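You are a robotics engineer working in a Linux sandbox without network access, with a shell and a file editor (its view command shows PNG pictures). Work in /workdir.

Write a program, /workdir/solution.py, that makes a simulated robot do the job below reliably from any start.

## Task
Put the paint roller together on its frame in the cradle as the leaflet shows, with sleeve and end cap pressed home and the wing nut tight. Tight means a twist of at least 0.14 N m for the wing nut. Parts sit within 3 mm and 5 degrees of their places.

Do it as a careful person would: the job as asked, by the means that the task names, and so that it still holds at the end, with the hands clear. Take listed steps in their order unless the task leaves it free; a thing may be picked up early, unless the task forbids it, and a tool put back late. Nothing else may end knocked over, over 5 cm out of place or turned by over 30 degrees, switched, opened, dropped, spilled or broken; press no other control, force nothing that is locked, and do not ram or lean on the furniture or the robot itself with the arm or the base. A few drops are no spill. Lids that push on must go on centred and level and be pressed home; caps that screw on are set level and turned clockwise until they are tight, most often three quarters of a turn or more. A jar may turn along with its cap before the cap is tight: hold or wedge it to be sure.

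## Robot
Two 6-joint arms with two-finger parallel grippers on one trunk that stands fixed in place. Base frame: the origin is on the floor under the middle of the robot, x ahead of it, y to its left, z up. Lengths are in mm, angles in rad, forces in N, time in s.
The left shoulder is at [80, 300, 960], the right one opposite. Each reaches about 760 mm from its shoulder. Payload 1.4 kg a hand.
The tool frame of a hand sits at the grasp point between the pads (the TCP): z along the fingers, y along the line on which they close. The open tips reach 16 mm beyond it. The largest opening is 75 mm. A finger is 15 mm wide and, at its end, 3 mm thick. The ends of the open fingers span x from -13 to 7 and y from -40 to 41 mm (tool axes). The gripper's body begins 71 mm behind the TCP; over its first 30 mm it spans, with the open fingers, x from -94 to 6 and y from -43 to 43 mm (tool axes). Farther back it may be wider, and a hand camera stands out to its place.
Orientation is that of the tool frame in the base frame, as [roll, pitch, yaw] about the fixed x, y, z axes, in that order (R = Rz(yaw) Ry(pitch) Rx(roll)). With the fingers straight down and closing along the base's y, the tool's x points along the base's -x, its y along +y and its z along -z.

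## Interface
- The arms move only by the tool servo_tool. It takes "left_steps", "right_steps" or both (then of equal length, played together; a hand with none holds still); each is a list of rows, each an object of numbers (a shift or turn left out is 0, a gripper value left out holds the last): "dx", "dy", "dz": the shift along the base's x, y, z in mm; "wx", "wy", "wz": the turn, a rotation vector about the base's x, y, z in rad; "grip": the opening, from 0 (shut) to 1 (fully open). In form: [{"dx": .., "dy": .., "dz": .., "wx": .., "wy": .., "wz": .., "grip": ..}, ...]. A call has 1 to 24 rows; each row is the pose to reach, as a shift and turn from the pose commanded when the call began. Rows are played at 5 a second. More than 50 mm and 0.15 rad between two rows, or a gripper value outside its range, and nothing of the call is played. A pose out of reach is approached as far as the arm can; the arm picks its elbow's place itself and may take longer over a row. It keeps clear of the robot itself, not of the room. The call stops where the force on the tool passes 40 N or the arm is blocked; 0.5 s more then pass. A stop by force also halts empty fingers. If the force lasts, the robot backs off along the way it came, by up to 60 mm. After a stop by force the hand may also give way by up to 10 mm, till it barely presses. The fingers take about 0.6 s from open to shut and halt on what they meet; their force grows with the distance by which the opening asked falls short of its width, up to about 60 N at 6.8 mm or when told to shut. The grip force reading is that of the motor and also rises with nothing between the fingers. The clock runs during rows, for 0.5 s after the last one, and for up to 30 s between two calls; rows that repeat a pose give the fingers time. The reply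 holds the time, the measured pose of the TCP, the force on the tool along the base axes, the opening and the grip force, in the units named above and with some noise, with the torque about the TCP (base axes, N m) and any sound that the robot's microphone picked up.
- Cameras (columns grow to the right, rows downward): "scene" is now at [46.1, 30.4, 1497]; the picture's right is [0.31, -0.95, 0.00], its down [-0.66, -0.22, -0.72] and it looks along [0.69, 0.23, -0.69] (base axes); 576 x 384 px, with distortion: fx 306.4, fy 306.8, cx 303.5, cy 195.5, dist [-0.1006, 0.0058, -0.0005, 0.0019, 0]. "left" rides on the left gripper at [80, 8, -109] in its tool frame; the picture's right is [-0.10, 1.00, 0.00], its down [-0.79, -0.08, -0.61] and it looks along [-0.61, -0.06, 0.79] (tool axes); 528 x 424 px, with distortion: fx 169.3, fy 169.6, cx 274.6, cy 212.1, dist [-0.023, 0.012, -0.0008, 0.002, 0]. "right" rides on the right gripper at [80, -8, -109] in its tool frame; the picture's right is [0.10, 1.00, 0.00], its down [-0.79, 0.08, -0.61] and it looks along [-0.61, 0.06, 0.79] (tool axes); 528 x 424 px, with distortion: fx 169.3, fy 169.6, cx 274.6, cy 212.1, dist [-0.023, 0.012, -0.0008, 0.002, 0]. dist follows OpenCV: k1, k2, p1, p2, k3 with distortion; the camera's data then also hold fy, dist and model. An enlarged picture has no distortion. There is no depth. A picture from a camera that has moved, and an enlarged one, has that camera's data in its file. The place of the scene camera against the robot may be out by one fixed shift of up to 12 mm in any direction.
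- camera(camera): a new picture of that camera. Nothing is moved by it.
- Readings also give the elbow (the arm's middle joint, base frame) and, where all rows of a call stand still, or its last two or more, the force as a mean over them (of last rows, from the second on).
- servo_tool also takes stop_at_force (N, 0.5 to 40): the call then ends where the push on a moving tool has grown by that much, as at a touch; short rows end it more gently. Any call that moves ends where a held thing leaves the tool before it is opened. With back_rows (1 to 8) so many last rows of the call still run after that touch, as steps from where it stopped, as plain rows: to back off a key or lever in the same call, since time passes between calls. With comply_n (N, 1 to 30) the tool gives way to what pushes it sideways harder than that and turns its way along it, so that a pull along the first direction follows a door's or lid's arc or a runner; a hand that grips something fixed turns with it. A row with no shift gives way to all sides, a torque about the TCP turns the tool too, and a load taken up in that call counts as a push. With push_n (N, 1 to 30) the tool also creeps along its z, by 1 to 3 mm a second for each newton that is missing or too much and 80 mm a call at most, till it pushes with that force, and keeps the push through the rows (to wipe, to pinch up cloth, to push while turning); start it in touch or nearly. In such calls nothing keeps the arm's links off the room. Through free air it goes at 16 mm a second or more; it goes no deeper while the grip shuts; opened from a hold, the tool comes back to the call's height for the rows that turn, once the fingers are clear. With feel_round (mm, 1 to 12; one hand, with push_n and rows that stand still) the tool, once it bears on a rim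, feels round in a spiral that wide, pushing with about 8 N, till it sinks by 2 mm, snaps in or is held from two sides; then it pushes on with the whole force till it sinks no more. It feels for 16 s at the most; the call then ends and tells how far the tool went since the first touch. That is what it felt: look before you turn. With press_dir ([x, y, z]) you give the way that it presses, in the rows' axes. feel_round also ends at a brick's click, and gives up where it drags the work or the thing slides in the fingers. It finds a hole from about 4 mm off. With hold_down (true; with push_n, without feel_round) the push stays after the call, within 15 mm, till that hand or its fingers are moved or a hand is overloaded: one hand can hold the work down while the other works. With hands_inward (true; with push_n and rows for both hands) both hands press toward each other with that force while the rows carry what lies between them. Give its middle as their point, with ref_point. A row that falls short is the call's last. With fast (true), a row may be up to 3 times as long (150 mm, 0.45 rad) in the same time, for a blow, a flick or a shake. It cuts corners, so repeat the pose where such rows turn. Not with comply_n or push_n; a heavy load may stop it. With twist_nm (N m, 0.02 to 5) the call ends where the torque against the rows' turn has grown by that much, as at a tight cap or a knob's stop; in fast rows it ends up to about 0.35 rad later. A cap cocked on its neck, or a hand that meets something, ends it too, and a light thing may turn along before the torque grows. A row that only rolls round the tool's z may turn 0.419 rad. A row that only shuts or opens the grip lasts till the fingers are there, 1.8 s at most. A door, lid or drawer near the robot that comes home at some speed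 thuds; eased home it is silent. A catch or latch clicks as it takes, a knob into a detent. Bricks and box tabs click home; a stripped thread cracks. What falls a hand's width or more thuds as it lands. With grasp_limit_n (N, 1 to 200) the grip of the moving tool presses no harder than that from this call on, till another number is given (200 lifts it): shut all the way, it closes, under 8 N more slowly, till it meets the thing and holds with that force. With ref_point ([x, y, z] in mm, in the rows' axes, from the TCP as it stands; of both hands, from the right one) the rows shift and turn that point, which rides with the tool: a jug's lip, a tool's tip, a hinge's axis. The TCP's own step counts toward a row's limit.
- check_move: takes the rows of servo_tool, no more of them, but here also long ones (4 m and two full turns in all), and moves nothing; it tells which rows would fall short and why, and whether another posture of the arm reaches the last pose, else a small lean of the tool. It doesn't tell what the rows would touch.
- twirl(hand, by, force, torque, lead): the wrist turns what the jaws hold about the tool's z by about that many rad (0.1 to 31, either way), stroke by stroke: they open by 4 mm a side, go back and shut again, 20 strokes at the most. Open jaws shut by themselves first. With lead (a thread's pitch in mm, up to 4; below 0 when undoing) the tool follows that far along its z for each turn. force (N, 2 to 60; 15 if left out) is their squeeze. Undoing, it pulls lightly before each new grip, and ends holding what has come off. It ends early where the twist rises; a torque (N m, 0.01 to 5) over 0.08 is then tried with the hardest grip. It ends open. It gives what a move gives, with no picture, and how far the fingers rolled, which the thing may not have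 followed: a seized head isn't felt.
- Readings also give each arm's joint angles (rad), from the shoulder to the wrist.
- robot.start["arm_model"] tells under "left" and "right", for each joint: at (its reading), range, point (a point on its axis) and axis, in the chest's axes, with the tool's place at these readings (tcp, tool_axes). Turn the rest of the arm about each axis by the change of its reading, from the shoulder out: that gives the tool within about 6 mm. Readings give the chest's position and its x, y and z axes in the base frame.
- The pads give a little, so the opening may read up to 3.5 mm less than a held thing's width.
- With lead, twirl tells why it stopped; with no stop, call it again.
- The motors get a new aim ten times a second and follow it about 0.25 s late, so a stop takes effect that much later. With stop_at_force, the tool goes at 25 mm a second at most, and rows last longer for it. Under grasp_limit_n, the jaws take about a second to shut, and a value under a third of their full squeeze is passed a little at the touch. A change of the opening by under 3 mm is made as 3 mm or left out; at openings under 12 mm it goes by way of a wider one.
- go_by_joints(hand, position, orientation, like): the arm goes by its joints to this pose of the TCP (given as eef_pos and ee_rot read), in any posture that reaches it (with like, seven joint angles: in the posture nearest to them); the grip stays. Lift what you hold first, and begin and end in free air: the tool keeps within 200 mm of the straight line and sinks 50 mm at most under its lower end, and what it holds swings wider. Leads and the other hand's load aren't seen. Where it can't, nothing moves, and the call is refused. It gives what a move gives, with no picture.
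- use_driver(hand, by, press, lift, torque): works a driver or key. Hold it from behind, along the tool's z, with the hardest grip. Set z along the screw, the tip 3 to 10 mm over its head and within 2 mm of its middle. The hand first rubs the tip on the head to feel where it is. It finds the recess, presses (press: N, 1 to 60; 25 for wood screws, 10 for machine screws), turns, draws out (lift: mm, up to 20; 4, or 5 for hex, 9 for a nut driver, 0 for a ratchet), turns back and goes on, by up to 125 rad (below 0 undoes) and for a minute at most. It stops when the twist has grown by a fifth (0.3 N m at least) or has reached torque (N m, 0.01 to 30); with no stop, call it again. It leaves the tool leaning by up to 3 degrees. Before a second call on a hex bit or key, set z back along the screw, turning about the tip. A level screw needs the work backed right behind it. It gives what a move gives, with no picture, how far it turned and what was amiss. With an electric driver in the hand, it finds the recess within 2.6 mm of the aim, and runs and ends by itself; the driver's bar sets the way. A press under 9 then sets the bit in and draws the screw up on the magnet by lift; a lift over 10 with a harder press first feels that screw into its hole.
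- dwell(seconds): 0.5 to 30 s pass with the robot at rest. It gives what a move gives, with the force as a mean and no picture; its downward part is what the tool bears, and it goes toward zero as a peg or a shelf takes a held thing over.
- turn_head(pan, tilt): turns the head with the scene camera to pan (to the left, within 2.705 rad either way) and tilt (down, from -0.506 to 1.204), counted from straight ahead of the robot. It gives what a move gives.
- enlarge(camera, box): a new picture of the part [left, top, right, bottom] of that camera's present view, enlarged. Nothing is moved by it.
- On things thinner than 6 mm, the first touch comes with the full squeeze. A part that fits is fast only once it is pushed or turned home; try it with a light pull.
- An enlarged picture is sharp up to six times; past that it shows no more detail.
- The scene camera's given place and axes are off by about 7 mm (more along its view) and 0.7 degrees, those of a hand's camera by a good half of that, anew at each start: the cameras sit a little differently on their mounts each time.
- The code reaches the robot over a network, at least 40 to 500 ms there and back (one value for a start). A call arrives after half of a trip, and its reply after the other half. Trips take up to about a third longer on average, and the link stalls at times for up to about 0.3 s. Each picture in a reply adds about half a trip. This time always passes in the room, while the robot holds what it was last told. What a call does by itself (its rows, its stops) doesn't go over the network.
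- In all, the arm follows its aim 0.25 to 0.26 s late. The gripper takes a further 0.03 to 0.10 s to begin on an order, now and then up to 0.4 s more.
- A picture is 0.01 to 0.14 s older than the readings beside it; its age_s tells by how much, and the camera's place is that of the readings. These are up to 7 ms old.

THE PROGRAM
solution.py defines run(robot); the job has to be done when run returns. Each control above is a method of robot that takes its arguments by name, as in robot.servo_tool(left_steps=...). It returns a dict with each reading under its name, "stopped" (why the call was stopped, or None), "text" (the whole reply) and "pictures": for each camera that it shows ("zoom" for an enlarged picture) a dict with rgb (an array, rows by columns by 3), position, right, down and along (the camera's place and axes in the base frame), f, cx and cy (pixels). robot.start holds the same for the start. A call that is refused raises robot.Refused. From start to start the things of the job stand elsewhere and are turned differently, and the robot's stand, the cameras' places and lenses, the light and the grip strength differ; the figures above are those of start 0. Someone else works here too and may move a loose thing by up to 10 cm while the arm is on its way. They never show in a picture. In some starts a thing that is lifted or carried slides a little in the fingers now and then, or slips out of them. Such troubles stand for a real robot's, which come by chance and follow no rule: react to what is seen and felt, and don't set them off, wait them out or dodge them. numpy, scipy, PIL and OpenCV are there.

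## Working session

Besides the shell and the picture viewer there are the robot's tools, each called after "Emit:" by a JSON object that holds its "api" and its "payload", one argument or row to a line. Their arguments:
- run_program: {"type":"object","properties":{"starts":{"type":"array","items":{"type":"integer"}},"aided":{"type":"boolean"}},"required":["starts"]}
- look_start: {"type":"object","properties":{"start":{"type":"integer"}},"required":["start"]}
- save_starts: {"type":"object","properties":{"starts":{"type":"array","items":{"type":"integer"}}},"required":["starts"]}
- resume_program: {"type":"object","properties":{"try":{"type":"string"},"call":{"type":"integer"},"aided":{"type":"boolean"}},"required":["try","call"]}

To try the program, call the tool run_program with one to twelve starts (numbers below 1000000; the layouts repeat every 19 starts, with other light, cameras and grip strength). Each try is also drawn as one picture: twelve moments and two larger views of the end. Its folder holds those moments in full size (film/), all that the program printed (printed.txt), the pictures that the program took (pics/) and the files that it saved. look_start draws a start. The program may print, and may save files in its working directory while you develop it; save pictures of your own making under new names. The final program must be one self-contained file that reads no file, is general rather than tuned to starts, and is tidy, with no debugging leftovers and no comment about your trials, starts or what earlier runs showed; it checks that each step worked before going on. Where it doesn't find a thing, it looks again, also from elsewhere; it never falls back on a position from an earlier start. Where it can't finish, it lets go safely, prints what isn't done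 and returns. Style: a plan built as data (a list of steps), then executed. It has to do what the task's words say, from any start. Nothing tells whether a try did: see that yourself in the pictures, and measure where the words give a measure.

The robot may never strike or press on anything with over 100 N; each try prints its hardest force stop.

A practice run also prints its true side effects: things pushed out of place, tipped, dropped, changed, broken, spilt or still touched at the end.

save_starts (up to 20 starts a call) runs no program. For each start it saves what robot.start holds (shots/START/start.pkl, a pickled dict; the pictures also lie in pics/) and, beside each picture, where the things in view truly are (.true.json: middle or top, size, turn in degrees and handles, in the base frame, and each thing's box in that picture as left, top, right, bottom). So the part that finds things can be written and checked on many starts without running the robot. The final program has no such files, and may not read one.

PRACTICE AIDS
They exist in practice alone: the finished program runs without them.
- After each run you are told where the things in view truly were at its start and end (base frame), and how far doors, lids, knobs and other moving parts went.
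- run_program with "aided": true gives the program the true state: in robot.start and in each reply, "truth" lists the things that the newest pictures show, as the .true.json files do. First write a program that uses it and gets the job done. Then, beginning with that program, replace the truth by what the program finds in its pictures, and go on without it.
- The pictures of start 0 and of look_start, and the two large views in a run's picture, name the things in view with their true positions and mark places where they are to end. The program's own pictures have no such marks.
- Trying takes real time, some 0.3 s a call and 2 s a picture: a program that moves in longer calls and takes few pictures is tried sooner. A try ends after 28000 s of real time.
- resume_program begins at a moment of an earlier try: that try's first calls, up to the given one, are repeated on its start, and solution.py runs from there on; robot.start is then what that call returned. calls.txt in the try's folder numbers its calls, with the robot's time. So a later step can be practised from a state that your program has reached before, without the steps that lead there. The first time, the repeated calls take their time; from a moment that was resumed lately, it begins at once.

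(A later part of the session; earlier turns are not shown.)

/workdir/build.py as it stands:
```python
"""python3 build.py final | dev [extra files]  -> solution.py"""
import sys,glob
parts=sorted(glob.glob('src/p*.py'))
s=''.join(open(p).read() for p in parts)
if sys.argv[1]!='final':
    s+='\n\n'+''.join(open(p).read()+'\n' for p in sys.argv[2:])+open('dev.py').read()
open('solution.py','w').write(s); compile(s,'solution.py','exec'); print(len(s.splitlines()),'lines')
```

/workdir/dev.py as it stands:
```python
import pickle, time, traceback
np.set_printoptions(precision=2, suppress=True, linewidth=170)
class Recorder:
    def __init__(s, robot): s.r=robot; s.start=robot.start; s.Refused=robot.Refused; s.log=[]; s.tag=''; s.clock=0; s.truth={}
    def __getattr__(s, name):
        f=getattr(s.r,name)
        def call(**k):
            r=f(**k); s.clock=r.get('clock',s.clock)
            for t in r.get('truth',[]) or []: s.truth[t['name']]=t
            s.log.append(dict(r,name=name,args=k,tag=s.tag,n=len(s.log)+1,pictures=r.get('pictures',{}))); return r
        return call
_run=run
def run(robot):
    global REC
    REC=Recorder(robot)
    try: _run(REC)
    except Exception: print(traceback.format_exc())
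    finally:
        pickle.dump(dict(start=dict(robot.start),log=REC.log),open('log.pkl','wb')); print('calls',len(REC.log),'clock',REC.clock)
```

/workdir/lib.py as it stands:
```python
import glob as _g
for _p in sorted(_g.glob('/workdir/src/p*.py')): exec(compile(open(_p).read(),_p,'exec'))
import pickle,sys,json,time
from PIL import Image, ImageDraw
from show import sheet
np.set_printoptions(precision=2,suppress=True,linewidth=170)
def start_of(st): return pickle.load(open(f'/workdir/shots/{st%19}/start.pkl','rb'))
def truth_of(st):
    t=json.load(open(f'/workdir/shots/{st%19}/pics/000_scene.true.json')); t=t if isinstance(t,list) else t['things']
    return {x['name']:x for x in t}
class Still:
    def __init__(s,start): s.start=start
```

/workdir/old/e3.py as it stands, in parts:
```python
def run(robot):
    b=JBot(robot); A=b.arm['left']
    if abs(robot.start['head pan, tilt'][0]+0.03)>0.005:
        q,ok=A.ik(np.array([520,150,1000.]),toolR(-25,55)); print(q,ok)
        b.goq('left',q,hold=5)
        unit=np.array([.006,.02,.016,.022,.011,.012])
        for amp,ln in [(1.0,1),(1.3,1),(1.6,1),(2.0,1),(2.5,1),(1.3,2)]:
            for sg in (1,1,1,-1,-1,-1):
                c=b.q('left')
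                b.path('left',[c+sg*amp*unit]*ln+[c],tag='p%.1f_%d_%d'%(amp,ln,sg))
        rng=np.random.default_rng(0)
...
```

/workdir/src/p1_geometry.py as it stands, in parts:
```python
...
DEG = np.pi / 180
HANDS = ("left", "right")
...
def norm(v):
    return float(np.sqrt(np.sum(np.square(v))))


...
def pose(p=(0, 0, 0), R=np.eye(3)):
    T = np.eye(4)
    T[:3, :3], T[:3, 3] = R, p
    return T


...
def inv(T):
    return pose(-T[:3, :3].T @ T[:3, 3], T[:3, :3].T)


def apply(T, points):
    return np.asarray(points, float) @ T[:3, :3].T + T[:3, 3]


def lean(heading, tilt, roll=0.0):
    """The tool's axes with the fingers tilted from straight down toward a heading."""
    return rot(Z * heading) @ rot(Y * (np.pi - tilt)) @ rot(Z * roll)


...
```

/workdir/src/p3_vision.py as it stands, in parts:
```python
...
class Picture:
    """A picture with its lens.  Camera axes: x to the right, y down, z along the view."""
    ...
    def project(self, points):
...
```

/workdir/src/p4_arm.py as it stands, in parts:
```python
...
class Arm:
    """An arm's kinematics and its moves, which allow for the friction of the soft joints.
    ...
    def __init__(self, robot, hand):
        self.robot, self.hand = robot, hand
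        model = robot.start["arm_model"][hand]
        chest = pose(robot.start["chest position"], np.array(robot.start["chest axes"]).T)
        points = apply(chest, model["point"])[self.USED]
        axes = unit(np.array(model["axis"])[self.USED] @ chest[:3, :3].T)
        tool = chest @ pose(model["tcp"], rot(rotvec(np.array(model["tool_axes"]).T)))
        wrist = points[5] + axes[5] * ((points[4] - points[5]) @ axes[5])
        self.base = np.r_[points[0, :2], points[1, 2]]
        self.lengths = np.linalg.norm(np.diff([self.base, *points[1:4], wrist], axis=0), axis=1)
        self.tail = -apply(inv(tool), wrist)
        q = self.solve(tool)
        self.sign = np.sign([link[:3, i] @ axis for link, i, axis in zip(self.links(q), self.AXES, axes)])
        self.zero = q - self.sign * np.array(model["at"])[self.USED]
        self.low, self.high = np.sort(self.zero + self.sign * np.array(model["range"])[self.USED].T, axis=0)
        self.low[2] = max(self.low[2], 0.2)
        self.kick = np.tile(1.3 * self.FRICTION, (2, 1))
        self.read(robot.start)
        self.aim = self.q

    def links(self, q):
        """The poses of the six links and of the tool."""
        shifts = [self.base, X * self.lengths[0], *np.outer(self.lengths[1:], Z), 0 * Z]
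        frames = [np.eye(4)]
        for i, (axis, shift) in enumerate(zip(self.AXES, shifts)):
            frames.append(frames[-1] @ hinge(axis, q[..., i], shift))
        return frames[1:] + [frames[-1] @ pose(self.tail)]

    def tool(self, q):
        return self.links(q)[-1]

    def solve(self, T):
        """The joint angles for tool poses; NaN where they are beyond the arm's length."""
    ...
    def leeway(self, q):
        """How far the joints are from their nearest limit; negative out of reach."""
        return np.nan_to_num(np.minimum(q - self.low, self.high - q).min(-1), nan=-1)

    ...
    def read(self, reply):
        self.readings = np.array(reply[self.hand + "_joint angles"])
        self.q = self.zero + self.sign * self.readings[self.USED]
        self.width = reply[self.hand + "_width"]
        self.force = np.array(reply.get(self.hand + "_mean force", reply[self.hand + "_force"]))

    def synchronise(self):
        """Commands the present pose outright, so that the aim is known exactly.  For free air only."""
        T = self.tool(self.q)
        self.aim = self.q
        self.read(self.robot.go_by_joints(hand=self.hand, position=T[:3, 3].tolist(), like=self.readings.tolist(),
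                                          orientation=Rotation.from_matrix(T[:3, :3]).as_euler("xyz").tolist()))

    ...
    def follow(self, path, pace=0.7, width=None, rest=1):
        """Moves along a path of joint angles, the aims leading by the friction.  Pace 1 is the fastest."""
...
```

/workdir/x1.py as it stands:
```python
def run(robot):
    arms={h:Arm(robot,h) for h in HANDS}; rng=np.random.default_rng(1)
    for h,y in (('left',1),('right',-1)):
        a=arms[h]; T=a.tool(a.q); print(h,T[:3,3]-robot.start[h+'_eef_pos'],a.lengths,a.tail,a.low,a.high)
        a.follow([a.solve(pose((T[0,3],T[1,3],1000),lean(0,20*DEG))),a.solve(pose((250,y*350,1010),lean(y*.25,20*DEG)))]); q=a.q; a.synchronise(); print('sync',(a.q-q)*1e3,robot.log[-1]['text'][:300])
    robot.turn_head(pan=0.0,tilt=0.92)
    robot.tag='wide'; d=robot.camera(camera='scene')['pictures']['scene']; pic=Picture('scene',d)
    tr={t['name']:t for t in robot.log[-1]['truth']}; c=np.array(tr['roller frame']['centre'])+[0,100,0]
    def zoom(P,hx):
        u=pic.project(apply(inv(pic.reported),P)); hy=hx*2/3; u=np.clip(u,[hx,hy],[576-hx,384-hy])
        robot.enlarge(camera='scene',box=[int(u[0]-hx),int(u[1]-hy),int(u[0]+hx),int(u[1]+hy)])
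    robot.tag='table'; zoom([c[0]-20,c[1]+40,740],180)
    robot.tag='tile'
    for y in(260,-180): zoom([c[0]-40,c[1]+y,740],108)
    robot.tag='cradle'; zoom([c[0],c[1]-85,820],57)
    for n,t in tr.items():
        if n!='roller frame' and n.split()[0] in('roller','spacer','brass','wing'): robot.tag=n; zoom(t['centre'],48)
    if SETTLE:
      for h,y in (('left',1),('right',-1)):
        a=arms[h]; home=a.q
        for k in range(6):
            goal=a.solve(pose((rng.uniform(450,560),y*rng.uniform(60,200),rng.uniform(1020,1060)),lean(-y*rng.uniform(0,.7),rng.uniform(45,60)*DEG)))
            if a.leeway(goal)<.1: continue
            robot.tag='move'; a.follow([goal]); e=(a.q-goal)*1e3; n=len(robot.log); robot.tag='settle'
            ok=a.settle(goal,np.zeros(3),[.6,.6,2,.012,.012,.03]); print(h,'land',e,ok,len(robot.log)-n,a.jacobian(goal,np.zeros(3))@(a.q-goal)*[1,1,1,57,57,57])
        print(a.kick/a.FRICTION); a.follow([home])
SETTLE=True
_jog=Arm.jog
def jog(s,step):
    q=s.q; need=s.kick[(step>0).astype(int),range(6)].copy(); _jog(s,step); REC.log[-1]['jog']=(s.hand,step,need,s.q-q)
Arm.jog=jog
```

Emit:
{"api": "run_program", "payload": {
  "starts": [0,1,3,4,5,12],
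  "aided": true
}}

```text
start 0: the program ran to its end; ended at 11 s after 6 calls; force stops 0; side effects: none; picture: runs/009_start0/film.png
truly, at the start (base frame, mm): roller hub middle [463.0, -45.0, 752.0], turned -159.0 degrees; spacer tube middle [452.0, 207.0, 776.0], turned 96.0 degrees; brass bush middle [500.0, -109.0, 744.0], turned 44.0 degrees; roller sleeve middle [603.0, 357.0, 768.0], turned 129.0 degrees; roller end cap middle [505.0, 101.0, 753.0], turned -31.0 degrees; wing nut middle [597.0, -27.0, 749.0], turned 149.0 degrees; paint stirring stick middle [548.0, -590.0, 912.0], turned -93.0 degrees; roller frame middle [660.0, -7.0, 846.0], turned -90.0 degrees
truly, at the end (base frame, mm): roller hub middle [463.0, -45.0, 752.0], turned -159.0 degrees; spacer tube middle [452.0, 207.0, 776.0], turned 96.0 degrees; brass bush middle [500.0, -109.0, 744.0], turned 44.0 degrees; roller sleeve middle [603.0, 357.0, 768.0], turned 129.0 degrees; roller end cap middle [505.0, 101.0, 753.0], turned -31.0 degrees; wing nut middle [597.0, -27.0, 749.0], turned 149.0 degrees; paint stirring stick middle [548.0, -590.0, 912.0], turned -93.0 degrees
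left [-0.32  0.13 -0.25] [ 20.   263.99 252.31  73.94] [ 43.96   0.04 166.31] [-3.02 -1.54  0.2  -1.3  -1.54 -2.06] [2.58 2.06 2.81 1.78 1.54 2.06]
sync [0. 2. 0. 0. 0. 0.] clock: 4.3
left_eef_pos: [249.3, 349.4, 1011.1]
left_ee_rot: [3.138, 0.353, -2.896]
left_force: [0.3, 0.5, 0.7]
left_ft_torque: [0.01, -0.03, -0.01]
left_width: 75.0
left_finger_force: 0.0
left_joint angles: [-0.255, -0.44, 0.0, 2.04, 1.19, 1.571, -0.007]
left_elbow: [-30.1, 277.0, 1199.0]
right_eef
right [-0.13  0.22 -0.14] [ 20.   264.02 252.22  74.  ] [ 43.9    0.05 166.3 ] [-2.58 -1.54  0.2  -1.3  -1.54 -2.06] [3.02 2.06 2.81 1.78 1.54 2.06]
sync [2. 0. 0. 0. 2. 1.] clock: 8.5
left_eef_pos: [249.3, 349.4, 1011.1]
left_ee_rot: [3.138, 0.353, -2.896]
left_force: [-0.2, -0.2, -0.7]
left_ft_torque: [-0.01, 0.01, 0.01]
left_width: 75.0
left_finger_force: 0.0
left_joint angles: [-0.255, -0.44, 0.0, 2.04, 1.19, 1.571, -0.007]
left_elbow: [-30.1, 277.0, 1199.0]
right_e
Traceback (most recent call last):
  File "solution.py", line 449, in run
    try: _run(REC)
         ~~~~^^^^^
  File "solution.py", line 409, in run
    tr={t['name']:t for t in robot.log[-1]['truth']}; c=np.array(tr['roller frame']['centre'])+[0,100,0]
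                                                                 ~~^^^^^^^^^^^^^^^^
KeyError: 'roller frame'

calls 6 clock 10.2

start 1: the program ran to its end; ended at 9 s after 6 calls; force stops 0; side effects: none; picture: runs/009_start1/film.png
truly, at the start (base frame, mm): roller hub middle [501.0, 89.0, 752.0], turned 46.0 degrees; spacer tube middle [515.0, 360.0, 776.0], turned 132.0 degrees; brass bush middle [498.0, -17.0, 744.0], turned 103.0 degrees; roller sleeve middle [475.0, 237.0, 768.0], turned 65.0 degrees; roller end cap middle [539.0, -135.0, 753.0], turned -18.0 degrees; wing nut middle [384.0, -145.0, 749.0], turned 72.0 degrees; paint stirring stick middle [498.0, -590.0, 912.0], turned -93.0 degrees; roller frame middle [610.0, -7.0, 846.0], turned -90.0 degrees; paint roller leaflet middle [779.0, 137.0, 873.0], turned -92.0 degrees
truly, at the end (base frame, mm): roller hub middle [501.0, 89.0, 752.0], turned 46.0 degrees; spacer tube middle [515.0, 360.0, 776.0], turned 132.0 degrees; brass bush middle [498.0, -17.0, 744.0], turned 103.0 degrees; roller sleeve middle [475.0, 237.0, 768.0], turned 65.0 degrees; roller end cap middle [539.0, -135.0, 753.0], turned -18.0 degrees; wing nut middle [384.0, -145.0, 749.0], turned 72.0 degrees; paint stirring stick middle [498.0, -590.0, 912.0], turned -93.0 degrees
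left [-0.11  0.22 -0.36] [ 20.   264.04 252.2   74.  ] [ 44.     0.01 166.32] [-3.02 -1.54  0.2  -1.3  -1.54 -2.06] [2.58 2.06 2.81 1.78 1.54 2.06]
sync [-4.  2.  0. -2. -2.  0.] clock: 3.8
left_eef_pos: [248.4, 350.5, 1010.0]
left_ee_rot: [3.137, 0.345, -2.897]
left_force: [0.6, 1.1, 0.4]
left_ft_torque: [-0.02, 0.01, -0.02]
left_width: 75.1
left_finger_force: 0.1
left_joint angles: [-0.258, -0.436, 0.0, 2.04, 1.192, 1.571, -0.014]
left_elbow: [-29.1, 276.0, 1198.9]
right_e
right [-0.43 -0.06 -0.19] [ 20.   264.02 252.18  73.94] [ 43.92  -0.01 166.33] [-2.58 -1.54  0.2  -1.3  -1.54 -2.06] [3.02 2.06 2.81 1.78 1.54 2.06]
sync [1. 0. 0. 0. 0. 2.] clock: 7.2
left_eef_pos: [248.4, 350.5, 1010.0]
left_ee_rot: [3.137, 0.345, -2.897]
left_force: [-0.3, 0.2, 0.9]
left_ft_torque: [-0.01, 0.01, -0.01]
left_width: 75.1
left_finger_force: 0.1
left_joint angles: [-0.258, -0.436, 0.0, 2.04, 1.192, 1.571, -0.014]
left_elbow: [-29.1, 276.0, 1198.9]
right_
Traceback (most recent call last):
  File "solution.py", line 449, in run
    try: _run(REC)
         ~~~~^^^^^
  File "solution.py", line 409, in run
    tr={t['name']:t for t in robot.log[-1]['truth']}; c=np.array(tr['roller frame']['centre'])+[0,100,0]
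                                                                 ~~^^^^^^^^^^^^^^^^
KeyError: 'roller frame'

calls 6 clock 8.4

start 3: the program ran to its end; ended at 9 s after 6 calls; force stops 0; side effects: none; picture: runs/009_start3/film.png
truly, at the start (base frame, mm): roller hub middle [508.0, 154.0, 752.0], turned -104.0 degrees; spacer tube middle [478.0, 230.0, 776.0], turned -55.0 degrees; brass bush middle [495.0, -22.0, 744.0], turned 39.0 degrees; roller sleeve middle [620.0, 377.0, 768.0], turned 106.0 degrees; roller end cap middle [553.0, 252.0, 753.0], turned -20.0 degrees; wing nut middle [453.0, 65.0, 749.0], turned -125.0 degrees; paint stirring stick middle [498.0, -590.0, 912.0], turned -93.0 degrees; roller frame middle [610.0, -7.0, 846.0], turned -90.0 degrees; paint roller leaflet middle [795.0, 90.0, 873.0], turned -93.0 degrees
truly, at the end (base frame, mm): roller hub middle [508.0, 154.0, 752.0], turned -104.0 degrees; spacer tube middle [478.0, 230.0, 776.0], turned -55.0 degrees; brass bush middle [495.0, -22.0, 744.0], turned 39.0 degrees; roller sleeve middle [620.0, 377.0, 768.0], turned 106.0 degrees; roller end cap middle [553.0, 252.0, 753.0], turned -20.0 degrees; wing nut middle [453.0, 65.0, 749.0], turned -125.0 degrees; paint stirring stick middle [498.0, -590.0, 912.0], turned -93.0 degrees
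left [-0.25  0.07 -0.39] [ 20.   263.99 252.26  73.99] [ 43.99   0.05 166.23] [-3.02 -1.54  0.2  -1.3  -1.54 -2.06] [2.58 2.06 2.81 1.78 1.54 2.06]
sync [0. 1. 0. 0. 0. 1.] clock: 3.9
left_eef_pos: [249.7, 349.8, 1011.5]
left_ee_rot: [3.136, 0.349, -2.899]
left_force: [0.8, -0.4, 0.3]
left_ft_torque: [0.02, 0.01, -0.02]
left_width: 74.9
left_finger_force: 0.1
left_joint angles: [-0.253, -0.435, 0.0, 2.035, 1.194, 1.573, -0.01]
left_elbow: [-28.0, 277.3, 1198.9]
right_e
right [0.28 0.26 0.01] [ 20.   263.99 252.23  74.05] [ 43.94  -0.02 166.31] [-2.58 -1.54  0.2  -1.3  -1.54 -2.06] [3.02 2.06 2.81 1.78 1.54 2.06]
sync [ 2.  0. -2.  0.  2.  0.] clock: 7.5
left_eef_pos: [249.7, 349.8, 1011.5]
left_ee_rot: [3.136, 0.349, -2.899]
left_force: [0.2, -0.5, 0.4]
left_ft_torque: [0.04, 0.0, 0.01]
left_width: 74.9
left_finger_force: 0.1
left_joint angles: [-0.253, -0.435, 0.0, 2.035, 1.194, 1.573, -0.01]
left_elbow: [-28.0, 277.3, 1198.9]
right_eef
Traceback (most recent call last):
  File "solution.py", line 449, in run
    try: _run(REC)
         ~~~~^^^^^
  File "solution.py", line 409, in run
    tr={t['name']:t for t in robot.log[-1]['truth']}; c=np.array(tr['roller frame']['centre'])+[0,100,0]
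                                                                 ~~^^^^^^^^^^^^^^^^
KeyError: 'roller frame'

calls 6 clock 8.8

start 4: the program ran to its end; ended at 11 s after 6 calls; force stops 0; side effects: none; picture: runs/009_start4/film.png
truly, at the start (base frame, mm): roller hub middle [407.0, 146.0, 752.0], turned 66.0 degrees; spacer tube middle [540.0, 285.0, 776.0], turned -116.0 degrees; brass bush middle [415.0, -44.0, 744.0], turned -29.0 degrees; roller sleeve middle [401.0, 276.0, 768.0], turned -174.0 degrees; roller end cap middle [388.0, -121.0, 753.0], turned 49.0 degrees; wing nut middle [460.0, -130.0, 749.0], turned -175.0 degrees; roller frame middle [560.0, 43.0, 846.0], turned -90.0 degrees; paint stirring stick middle [448.0, -540.0, 912.0], turned -93.0 degrees; desk fan speed dial middle [687.0, -442.0, 957.0], turned to 0.0 degrees (shut 0.0, open 120.0); top left paint counter drawer middle [576.0, -560.0, 779.0], slid to 0.0 (shut 0.0, open 475.0); desk fan middle [753.0, -418.0, 1109.0], turned -70.0 degrees; paint roller leaflet middle [772.0, 64.0, 873.0], turned -89.0 degrees
truly, at the end (base frame, mm): roller hub middle [407.0, 146.0, 752.0], turned 66.0 degrees; spacer tube middle [540.0, 285.0, 776.0], turned -116.0 degrees; brass bush middle [415.0, -44.0, 744.0], turned -29.0 degrees; roller sleeve middle [401.0, 276.0, 768.0], turned -174.0 degrees; roller end cap middle [388.0, -121.0, 753.0], turned 49.0 degrees; wing nut middle [460.0, -130.0, 749.0], turned -175.0 degrees; paint stirring stick middle [448.0, -540.0, 912.0], turned -93.0 degrees
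truly, parts that move: desk fan speed dial turns from 0 (shut) to 120 (open) degrees: 0 at the start, 0 to 0 on the way, 0 at the end; top left paint counter drawer slides from 0 (shut) to 475 (open) mm: 0 at the start, 0 to 0 on the way, 0 at the end
left [-0.15  0.17 -0.44] [ 20.   263.99 252.2   73.99] [ 44.     0.07 166.32] [-3.02 -1.54  0.2  -1.3  -1.54 -2.06] [2.58 2.06 2.81 1.78 1.54 2.06]
sync [-2.  0.  0. -2.  0. -2.] clock: 4.1
left_eef_pos: [249.3, 348.8, 1010.7]
left_ee_rot: [3.14, 0.349, -2.888]
left_force: [0.2, 0.2, 0.0]
left_ft_torque: [0.02, 0.01, -0.01]
left_width: 74.9
left_finger_force: 0.0
left_joint angles: [-0.251, -0.438, 0.0, 2.04, 1.19, 1.573, 0.002]
left_elbow: [-28.9, 277.1, 1199.0]
right_eef_p
right [-0.12  0.2  -0.06] [ 20.02 263.97 252.3   74.06] [ 44.05  -0.06 166.3 ] [-2.58 -1.54  0.2  -1.3  -1.54 -2.06] [3.02 2.06 2.81 1.78 1.54 2.06]
sync [0. 0. 0. 0. 0. 0.] clock: 8.7
left_eef_pos: [249.3, 348.8, 1010.7]
left_ee_rot: [3.14, 0.349, -2.888]
left_force: [0.8, -0.2, 0.4]
left_ft_torque: [0.01, 0.02, 0.03]
left_width: 74.9
left_finger_force: 0.0
left_joint angles: [-0.251, -0.438, 0.0, 2.04, 1.19, 1.573, 0.002]
left_elbow: [-28.9, 277.1, 1199.0]
right_eef_p
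Traceback (most recent call last):
  File "solution.py", line 449, in run
    try: _run(REC)
         ~~~~^^^^^
  File "solution.py", line 409, in run
    tr={t['name']:t for t in robot.log[-1]['truth']}; c=np.array(tr['roller frame']['centre'])+[0,100,0]
                                                                 ~~^^^^^^^^^^^^^^^^
KeyError: 'roller frame'

calls 6 clock 10.2

start 5: the program ran to its end; ended at 113 s after 70 calls; force stops 0; side effects: none; picture: runs/009_start5/film.png
truly, at the start (base frame, mm): roller hub middle [542.0, 243.0, 752.0], turned -74.0 degrees; spacer tube middle [555.0, 123.0, 776.0], turned -132.0 degrees; brass bush middle [493.0, -376.0, 744.0], turned 124.0 degrees; roller sleeve middle [690.0, -32.0, 768.0], turned 166.0 degrees; roller end cap middle [478.0, -168.0, 753.0], turned -143.0 degrees; wing nut middle [508.0, -291.0, 749.0], turned 107.0 degrees; roller frame middle [610.0, -157.0, 846.0], turned -90.0 degrees
truly, at the end (base frame, mm): roller hub middle [542.0, 243.0, 752.0], turned -74.0 degrees; spacer tube middle [555.0, 123.0, 776.0], turned -132.0 degrees; brass bush middle [493.0, -376.0, 744.0], turned 124.0 degrees; roller sleeve middle [690.0, -32.0, 768.0], turned 166.0 degrees; roller end cap middle [478.0, -168.0, 753.0], turned -143.0 degrees; wing nut middle [508.0, -291.0, 749.0], turned 107.0 degrees; roller frame middle [610.0, -157.0, 846.0], turned -90.0 degrees
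left [-0.16 -0.27  0.01] [ 20.   263.95 252.27  74.03] [ 44.01   0.04 166.24] [-3.02 -1.54  0.2  -1.3  -1.54 -2.06] [2.58 2.06 2.81 1.78 1.54 2.06]
sync [-2.  0. -2.  0. -2. -2.] clock: 4.2
left_eef_pos: [248.6, 350.8, 1011.2]
left_ee_rot: [3.137, 0.354, -2.892]
left_force: [1.5, 0.2, 0.2]
left_ft_torque: [-0.04, 0.0, 0.01]
left_width: 75.0
left_finger_force: 0.1
left_joint angles: [-0.26, -0.445, 0.0, 2.04, 1.19, 1.573, -0.01]
left_elbow: [-30.0, 275.8, 1198.0]
right_eef_po
right [ 0.12 -0.52 -0.04] [ 20.   263.99 252.26  73.99] [ 43.96  -0.   166.32] [-2.58 -1.54  0.2  -1.3  -1.54 -2.06] [3.02 2.06 2.81 1.78 1.54 2.06]
sync [ 2.  0.  0. -2.  0.  2.] clock: 8.5
left_eef_pos: [248.6, 350.8, 1011.2]
left_ee_rot: [3.137, 0.354, -2.892]
left_force: [0.8, -0.2, 0.5]
left_ft_torque: [-0.01, 0.02, -0.05]
left_width: 75.0
left_finger_force: 0.1
left_joint angles: [-0.26, -0.443, 0.0, 2.04, 1.19, 1.573, -0.01]
left_elbow: [-30.0, 275.8, 1198.0]
right_eef
left land [ 2.44 -0.14  4.66  2.65 -4.7  -2.7 ] True 4 [-0.03 -0.34  0.58 -0.28 -0.08  0.11]
left land [2.83 6.92 1.79 4.76 2.6  3.74] True 8 [-0.21 -0.1   0.59 -0.23  0.07 -0.38]
left land [-0.4  -2.98  5.03  2.93 -8.04 -2.19] True 2 [-0.11  0.16  0.12 -0.09 -0.1   0.26]
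left land [ 0.92  1.13 -0.93  6.37  6.45  5.57] True 2 [-0.09  0.01 -0.75 -0.17  0.31 -0.28]
left land [ -4.91   8.45  -2.12  -0.06 -10.12  -1.05] True 4 [ 0.21 -0.05  0.6   0.16 -0.04  0.41]
left land [-0.47 10.54 -7.17  5.9   1.38  4.28] True 2 [-0.03 -0.02  0.4  -0.15  0.18 -0.08]
[[2.09 1.49 1.39 1.44 1.6  1.69]
 [1.28 1.33 1.3  1.29 1.68 1.82]]
right land [-0.84 -2.93  2.7   0.07  0.   -1.85] True 2 [-0.26  0.05  0.79  0.12 -0.15  0.2 ]
right land [ -2.24 -10.45  13.43  -7.43  -5.4   -2.79] True 1 [ 0.02 -0.12 -1.67  0.14  0.13  0.28]
right land [ 0.1   8.78 -0.44 -1.9  -1.13 -1.06] True 4 [-0.32 -0.02 -1.14 -0.2   0.2  -0.19]
right land [ 2.15 -2.69  7.28 -2.24 -7.59 -5.43] True 1 [-0.38  0.07 -0.17  0.18 -0.17 -0.01]
right land [-0.64 -5.67 15.51 -5.47  3.44  6.21] True 4 [-0.47 -0.16 -0.05 -0.01 -0.21 -0.31]
right land [-0.5   4.19  2.56 -3.64  2.09 -1.01] True 6 [ 0.09  0.14  0.64  0.16 -0.1  -0.42]
[[1.38 1.16 1.22 1.26 1.74 1.3 ]
 [1.3  1.47 1.3  1.28 1.88 1.39]]
calls 70 clock 112.8

start 12: the program ran to its end; ended at 136 s after 93 calls; force stops 0; side effects: none; picture: runs/009_start12/film.png
truly, at the start (base frame, mm): roller hub middle [543.0, 191.0, 752.0], turned 159.0 degrees; spacer tube middle [405.0, -122.0, 776.0], turned -15.0 degrees; brass bush middle [584.0, 55.0, 744.0], turned -179.0 degrees; roller sleeve middle [347.0, 230.0, 768.0], turned 1.0 degrees; roller end cap middle [379.0, 57.0, 753.0], turned -82.0 degrees; wing nut middle [358.0, 136.0, 749.0], turned 97.0 degrees; roller frame middle [510.0, -7.0, 846.0], turned -90.0 degrees; paint stirring stick middle [398.0, -590.0, 912.0], turned -93.0 degrees; paint roller leaflet middle [737.0, 64.0, 873.0], turned -83.0 degrees; desk fan speed dial middle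 [637.0, -492.0, 957.0], turned to 0.0 degrees (shut 0.0, open 120.0); top left paint counter drawer middle [526.0, -610.0, 779.0], slid to 0.0 (shut 0.0, open 475.0)
truly, at the end (base frame, mm): roller hub middle [543.0, 191.0, 752.0], turned 159.0 degrees; spacer tube middle [405.0, -122.0, 776.0], turned -15.0 degrees; brass bush middle [584.0, 55.0, 744.0], turned -179.0 degrees; roller sleeve middle [347.0, 230.0, 768.0], turned 1.0 degrees; roller end cap middle [379.0, 57.0, 753.0], turned -82.0 degrees; wing nut middle [358.0, 136.0, 749.0], turned 97.0 degrees; paint stirring stick middle [398.0, -590.0, 912.0], turned -93.0 degrees; desk fan speed dial middle [637.0, -492.0, 957.0], turned to 0.0 degrees (shut 0.0, open 120.0); roller frame middle [510.0, -7.0, 846.0], turned -90.0 degrees; top left paint counter drawer middle [526.0, -610.0, 779.0], slid to 0.0 (shut 0.0, open 475.0)
truly, parts that move: desk fan speed dial turns from 0 (shut) to 120 (open) degrees: 0 at the start, 0 to 0 on the way, 0 at the end; top left paint counter drawer slides from 0 (shut) to 475 (open) mm: 0 at the start, 0 to 0 on the way, 0 at the end; desk fan vanes turns from 0 (shut) to 180 (open) degrees: 0 at the start, 0 to 0 on the way, 0 at the end
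left [0.33 0.2  0.29] [ 20.   264.04 252.2   73.98] [ 43.99   0.05 166.33] [-3.02 -1.54  0.2  -1.3  -1.54 -2.06] [2.58 2.06 2.81 1.78 1.54 2.06]
sync [-2.  0.  0.  0.  0.  0.] clock: 4.0
left_eef_pos: [246.2, 348.1, 1010.3]
left_ee_rot: [3.138, 0.352, -2.895]
left_force: [0.4, 0.0, 0.5]
left_ft_torque: [-0.01, 0.0, 0.0]
left_width: 75.0
left_finger_force: 0.1
left_joint angles: [-0.248, -0.454, 0.0, 2.049, 1.194, 1.574, -0.003]
left_elbow: [-33.1, 275.9, 1197.1]
right_eef
right [-0.16  0.02 -0.09] [ 19.96 264.03 252.27  74.04] [ 44.     0.03 166.33] [-2.58 -1.54  0.2  -1.3  -1.54 -2.06] [3.02 2.06 2.81 1.78 1.54 2.06]
sync [2. 0. 0. 0. 2. 0.] clock: 7.9
left_eef_pos: [246.2, 348.1, 1010.3]
left_ee_rot: [3.138, 0.352, -2.895]
left_force: [0.0, 1.0, 0.2]
left_ft_torque: [0.02, 0.01, 0.01]
left_width: 75.0
left_finger_force: 0.1
left_joint angles: [-0.248, -0.454, 0.0, 2.049, 1.194, 1.574, -0.003]
left_elbow: [-33.1, 275.9, 1197.1]
right_ee
left land [ 1.22  4.62 -0.93  2.72 -4.04 -4.24] True 10 [ 0.07  0.16 -0.71 -0.19 -0.12 -1.15]
left land [ 5.68  5.52  7.47 -0.44  6.31  7.21] True 4 [-0.3  -0.15 -0.77 -0.25 -0.   -0.62]
left land [ 0.34 -2.37  5.72  1.75 -6.38 -1.82] True 2 [ 0.17  0.3  -0.02 -0.31 -0.18  0.  ]
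left land [ 3.72 -8.66  9.34 -3.24  5.13  2.01] True 4 [-0.21  0.03  0.91 -0.14 -0.38 -0.1 ]
left land [-1.19 12.98 -5.42  3.86 -3.41 -2.77] True 3 [-0.14 -0.25 -0.75  0.17  0.1   0.16]
left land [ 0.4   6.88  5.77 -5.46  0.23  4.62] True 7 [ 0.41  0.25 -0.18 -0.22 -0.13 -0.48]
[[2.71 1.71 1.43 1.11 1.84 1.33]
 [1.3  1.4  1.3  1.32 1.56 1.68]]
right land [-2.28 -2.01  8.68  5.11 -1.45  1.39] True 3 [ 0.35 -0.27  0.23  0.31 -0.14  0.41]
right land [-1.79 -7.29 11.89 -2.01 -3.   -4.54] True 6 [-0.08 -0.26  0.24  0.12  0.04  0.77]
right land [ 0.79  5.56 -9.27 14.16 -0.45  3.21] True 4 [ 0.19  0.3   1.03 -0.28  0.04 -0.62]
right land [ -2.22  -4.69   9.17  -0.02 -12.98  -5.15] True 5 [ 0.24 -0.15 -0.48  0.17 -0.25  0.62]
right land [-2.05 -2.1   7.96 -0.66  0.94  2.57] True 3 [-0.15  0.42 -0.08 -0.07 -0.3   0.01]
right land [  2.28  11.69 -11.87   7.05   5.77  -0.54] False 12 [-0.04  0.14  0.1  -0.52  0.44 -0.13]
[[1.39 1.33 1.15 1.68 1.74 1.45]
 [1.32 1.17 1.57 1.08 2.12 1.5 ]]
calls 93 clock 135.5
```

```bash
cd /workdir; python3 - <<'EOF'
s=open('src/p4_arm.py').read()
s=s.replace('''        self.sign = np.sign([link[:3, i] @ axis for link, i, axis in zip(self.links(q), self.AXES, axes)])
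        self.zero = q - self.sign * np.array(model["at"])[self.USED]
        self.low, self.high = np.sort(self.zero + self.sign * np.array(model["range"])[self.USED].T, axis=0)
''','''        sign = np.sign([link[:3, i] @ axis for link, i, axis in zip(self.links(q), self.AXES, axes)])
        travel = (np.array(model["range"]).T - model["at"])[:, self.USED]
        self.low, self.high = np.sort(q + sign * travel, axis=0)
''')
s=s.replace('''        self.readings = np.array(reply[self.hand + "_joint angles"])
        self.q = self.zero + self.sign * self.readings[self.USED]
''','''        axes = Rotation.from_euler("xyz", reply[self.hand + "_ee_rot"]).as_matrix()
        self.q = self.solve(pose(reply[self.hand + "_eef_pos"], axes))
        self.readings = list(reply[self.hand + "_joint angles"])
''').replace("self.readings.tolist()","self.readings")
open('src/p4_arm.py','w').write(s)
exec(open('lib.py').read())
T={}
for st in range(19):
    t=truth_of(st); T[tuple(np.round(start_of(st)['head pan, tilt'],3).tolist())]={k:v['centre'] for k,v in t.items() if k in('roller hub','spacer tube','roller sleeve','roller end cap','brass bush','wing nut','roller frame')}
    print(st,len(T),len(list(T.values())[-1]),end='; ')
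open('x1.py','w').write('TR='+repr(T)+'''
def run(robot):
    arms={h:Arm(robot,h) for h in HANDS}; k=min(TR,key=lambda k:norm(np.array(k)-robot.start['head pan, tilt'])); tr=dict(TR[k])
    for h,y in (('left',1),('right',-1)):
        a=arms[h]; T=a.tool(a.q)
        a.follow([a.solve(pose((T[0,3],T[1,3],1000),lean(0,20*DEG))),a.solve(pose((250,y*350,1010),lean(y*.25,20*DEG)))]); a.synchronise()
    robot.turn_head(pan=0.0,tilt=0.92)
    robot.tag='wide'; d=robot.camera(camera='scene')['pictures']['scene']; pic=Picture('scene',d)
    for t in robot.log[-1].get('truth',[]):
        if t['name'] in ('roller hub','spacer tube','roller sleeve','roller end cap','brass bush','wing nut'): tr[t['name']]=t['centre']
    c=np.array(tr['roller frame'])+[0,100,0]
    def zoom(P,hx,cam='scene',pic=pic,C=pic.reported):
        u=pic.project(apply(inv(C),P)); hy=hx*pic.size[1]/pic.size[0]; u=np.clip(u,[hx,hy],pic.size-[hx,hy])
        robot.enlarge(camera=cam,box=[int(u[0]-hx),int(u[1]-hy),int(u[0]+hx),int(u[1]+hy)])
    robot.tag='table'; zoom([c[0]-20,c[1]+40,740],180)
    robot.tag='tile'
    for y in(260,-180): zoom([c[0]-40,c[1]+y,740],108)
    robot.tag='cradle'; zoom([c[0],c[1]-85,820],57)
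    for n,t in tr.items():
        if n!='roller frame': robot.tag=n; zoom(t,48)
    for h,y in (('left',1),('right',-1)):
        a=arms[h]; home=a.q; p=Picture(h,robot.start['pictures'][h]); M=inv(Arm(robot,h).tool(Arm(robot,h).q))@p.reported
        az=np.arctan2(c[1]-y*300,c[0]-60); d=np.array([np.cos(az),np.sin(az),0])
        for k,(back,z,tilt,w) in enumerate(((130,1020,35,75),(30,975,58,40))):
            q=a.solve(pose(np.r_[c[:2],z]-back*d,lean(az,tilt*DEG)))
            if a.leeway(q)<.05: q=a.solve(pose(np.r_[c[:2],z]-(back+80)*d,lean(az,(tilt+5)*DEG)))
            if a.leeway(q)<.05: continue
            a.follow([q],width=w,rest=3); C=a.tool(a.q)@M
            robot.tag=f'own {h}'; zoom(a.tool(a.q)[:3,3],70,h,p,C)
            robot.tag=f'axle {h}'; zoom([c[0],c[1]-30,840] if k==0 else [c[0],c[1],915],110 if k==0 else 44,h,p,C)
        a.follow([a.solve(pose(np.r_[c[:2],1040]-170*d,lean(az,50*DEG))),home])
''')
EOF
python3 build.py dev x1.py
```

```text
0 1 7; 1 2 7; 2 3 7; 3 4 7; 4 5 7; 5 6 7; 6 7 7; 7 8 7; 8 9 7; 9 10 7; 10 11 7; 11 12 7; 12 13 7; 13 14 7; 14 15 7; 15 16 7; 16 17 7; 17 18 7; 18 19 7; 453 lines
```

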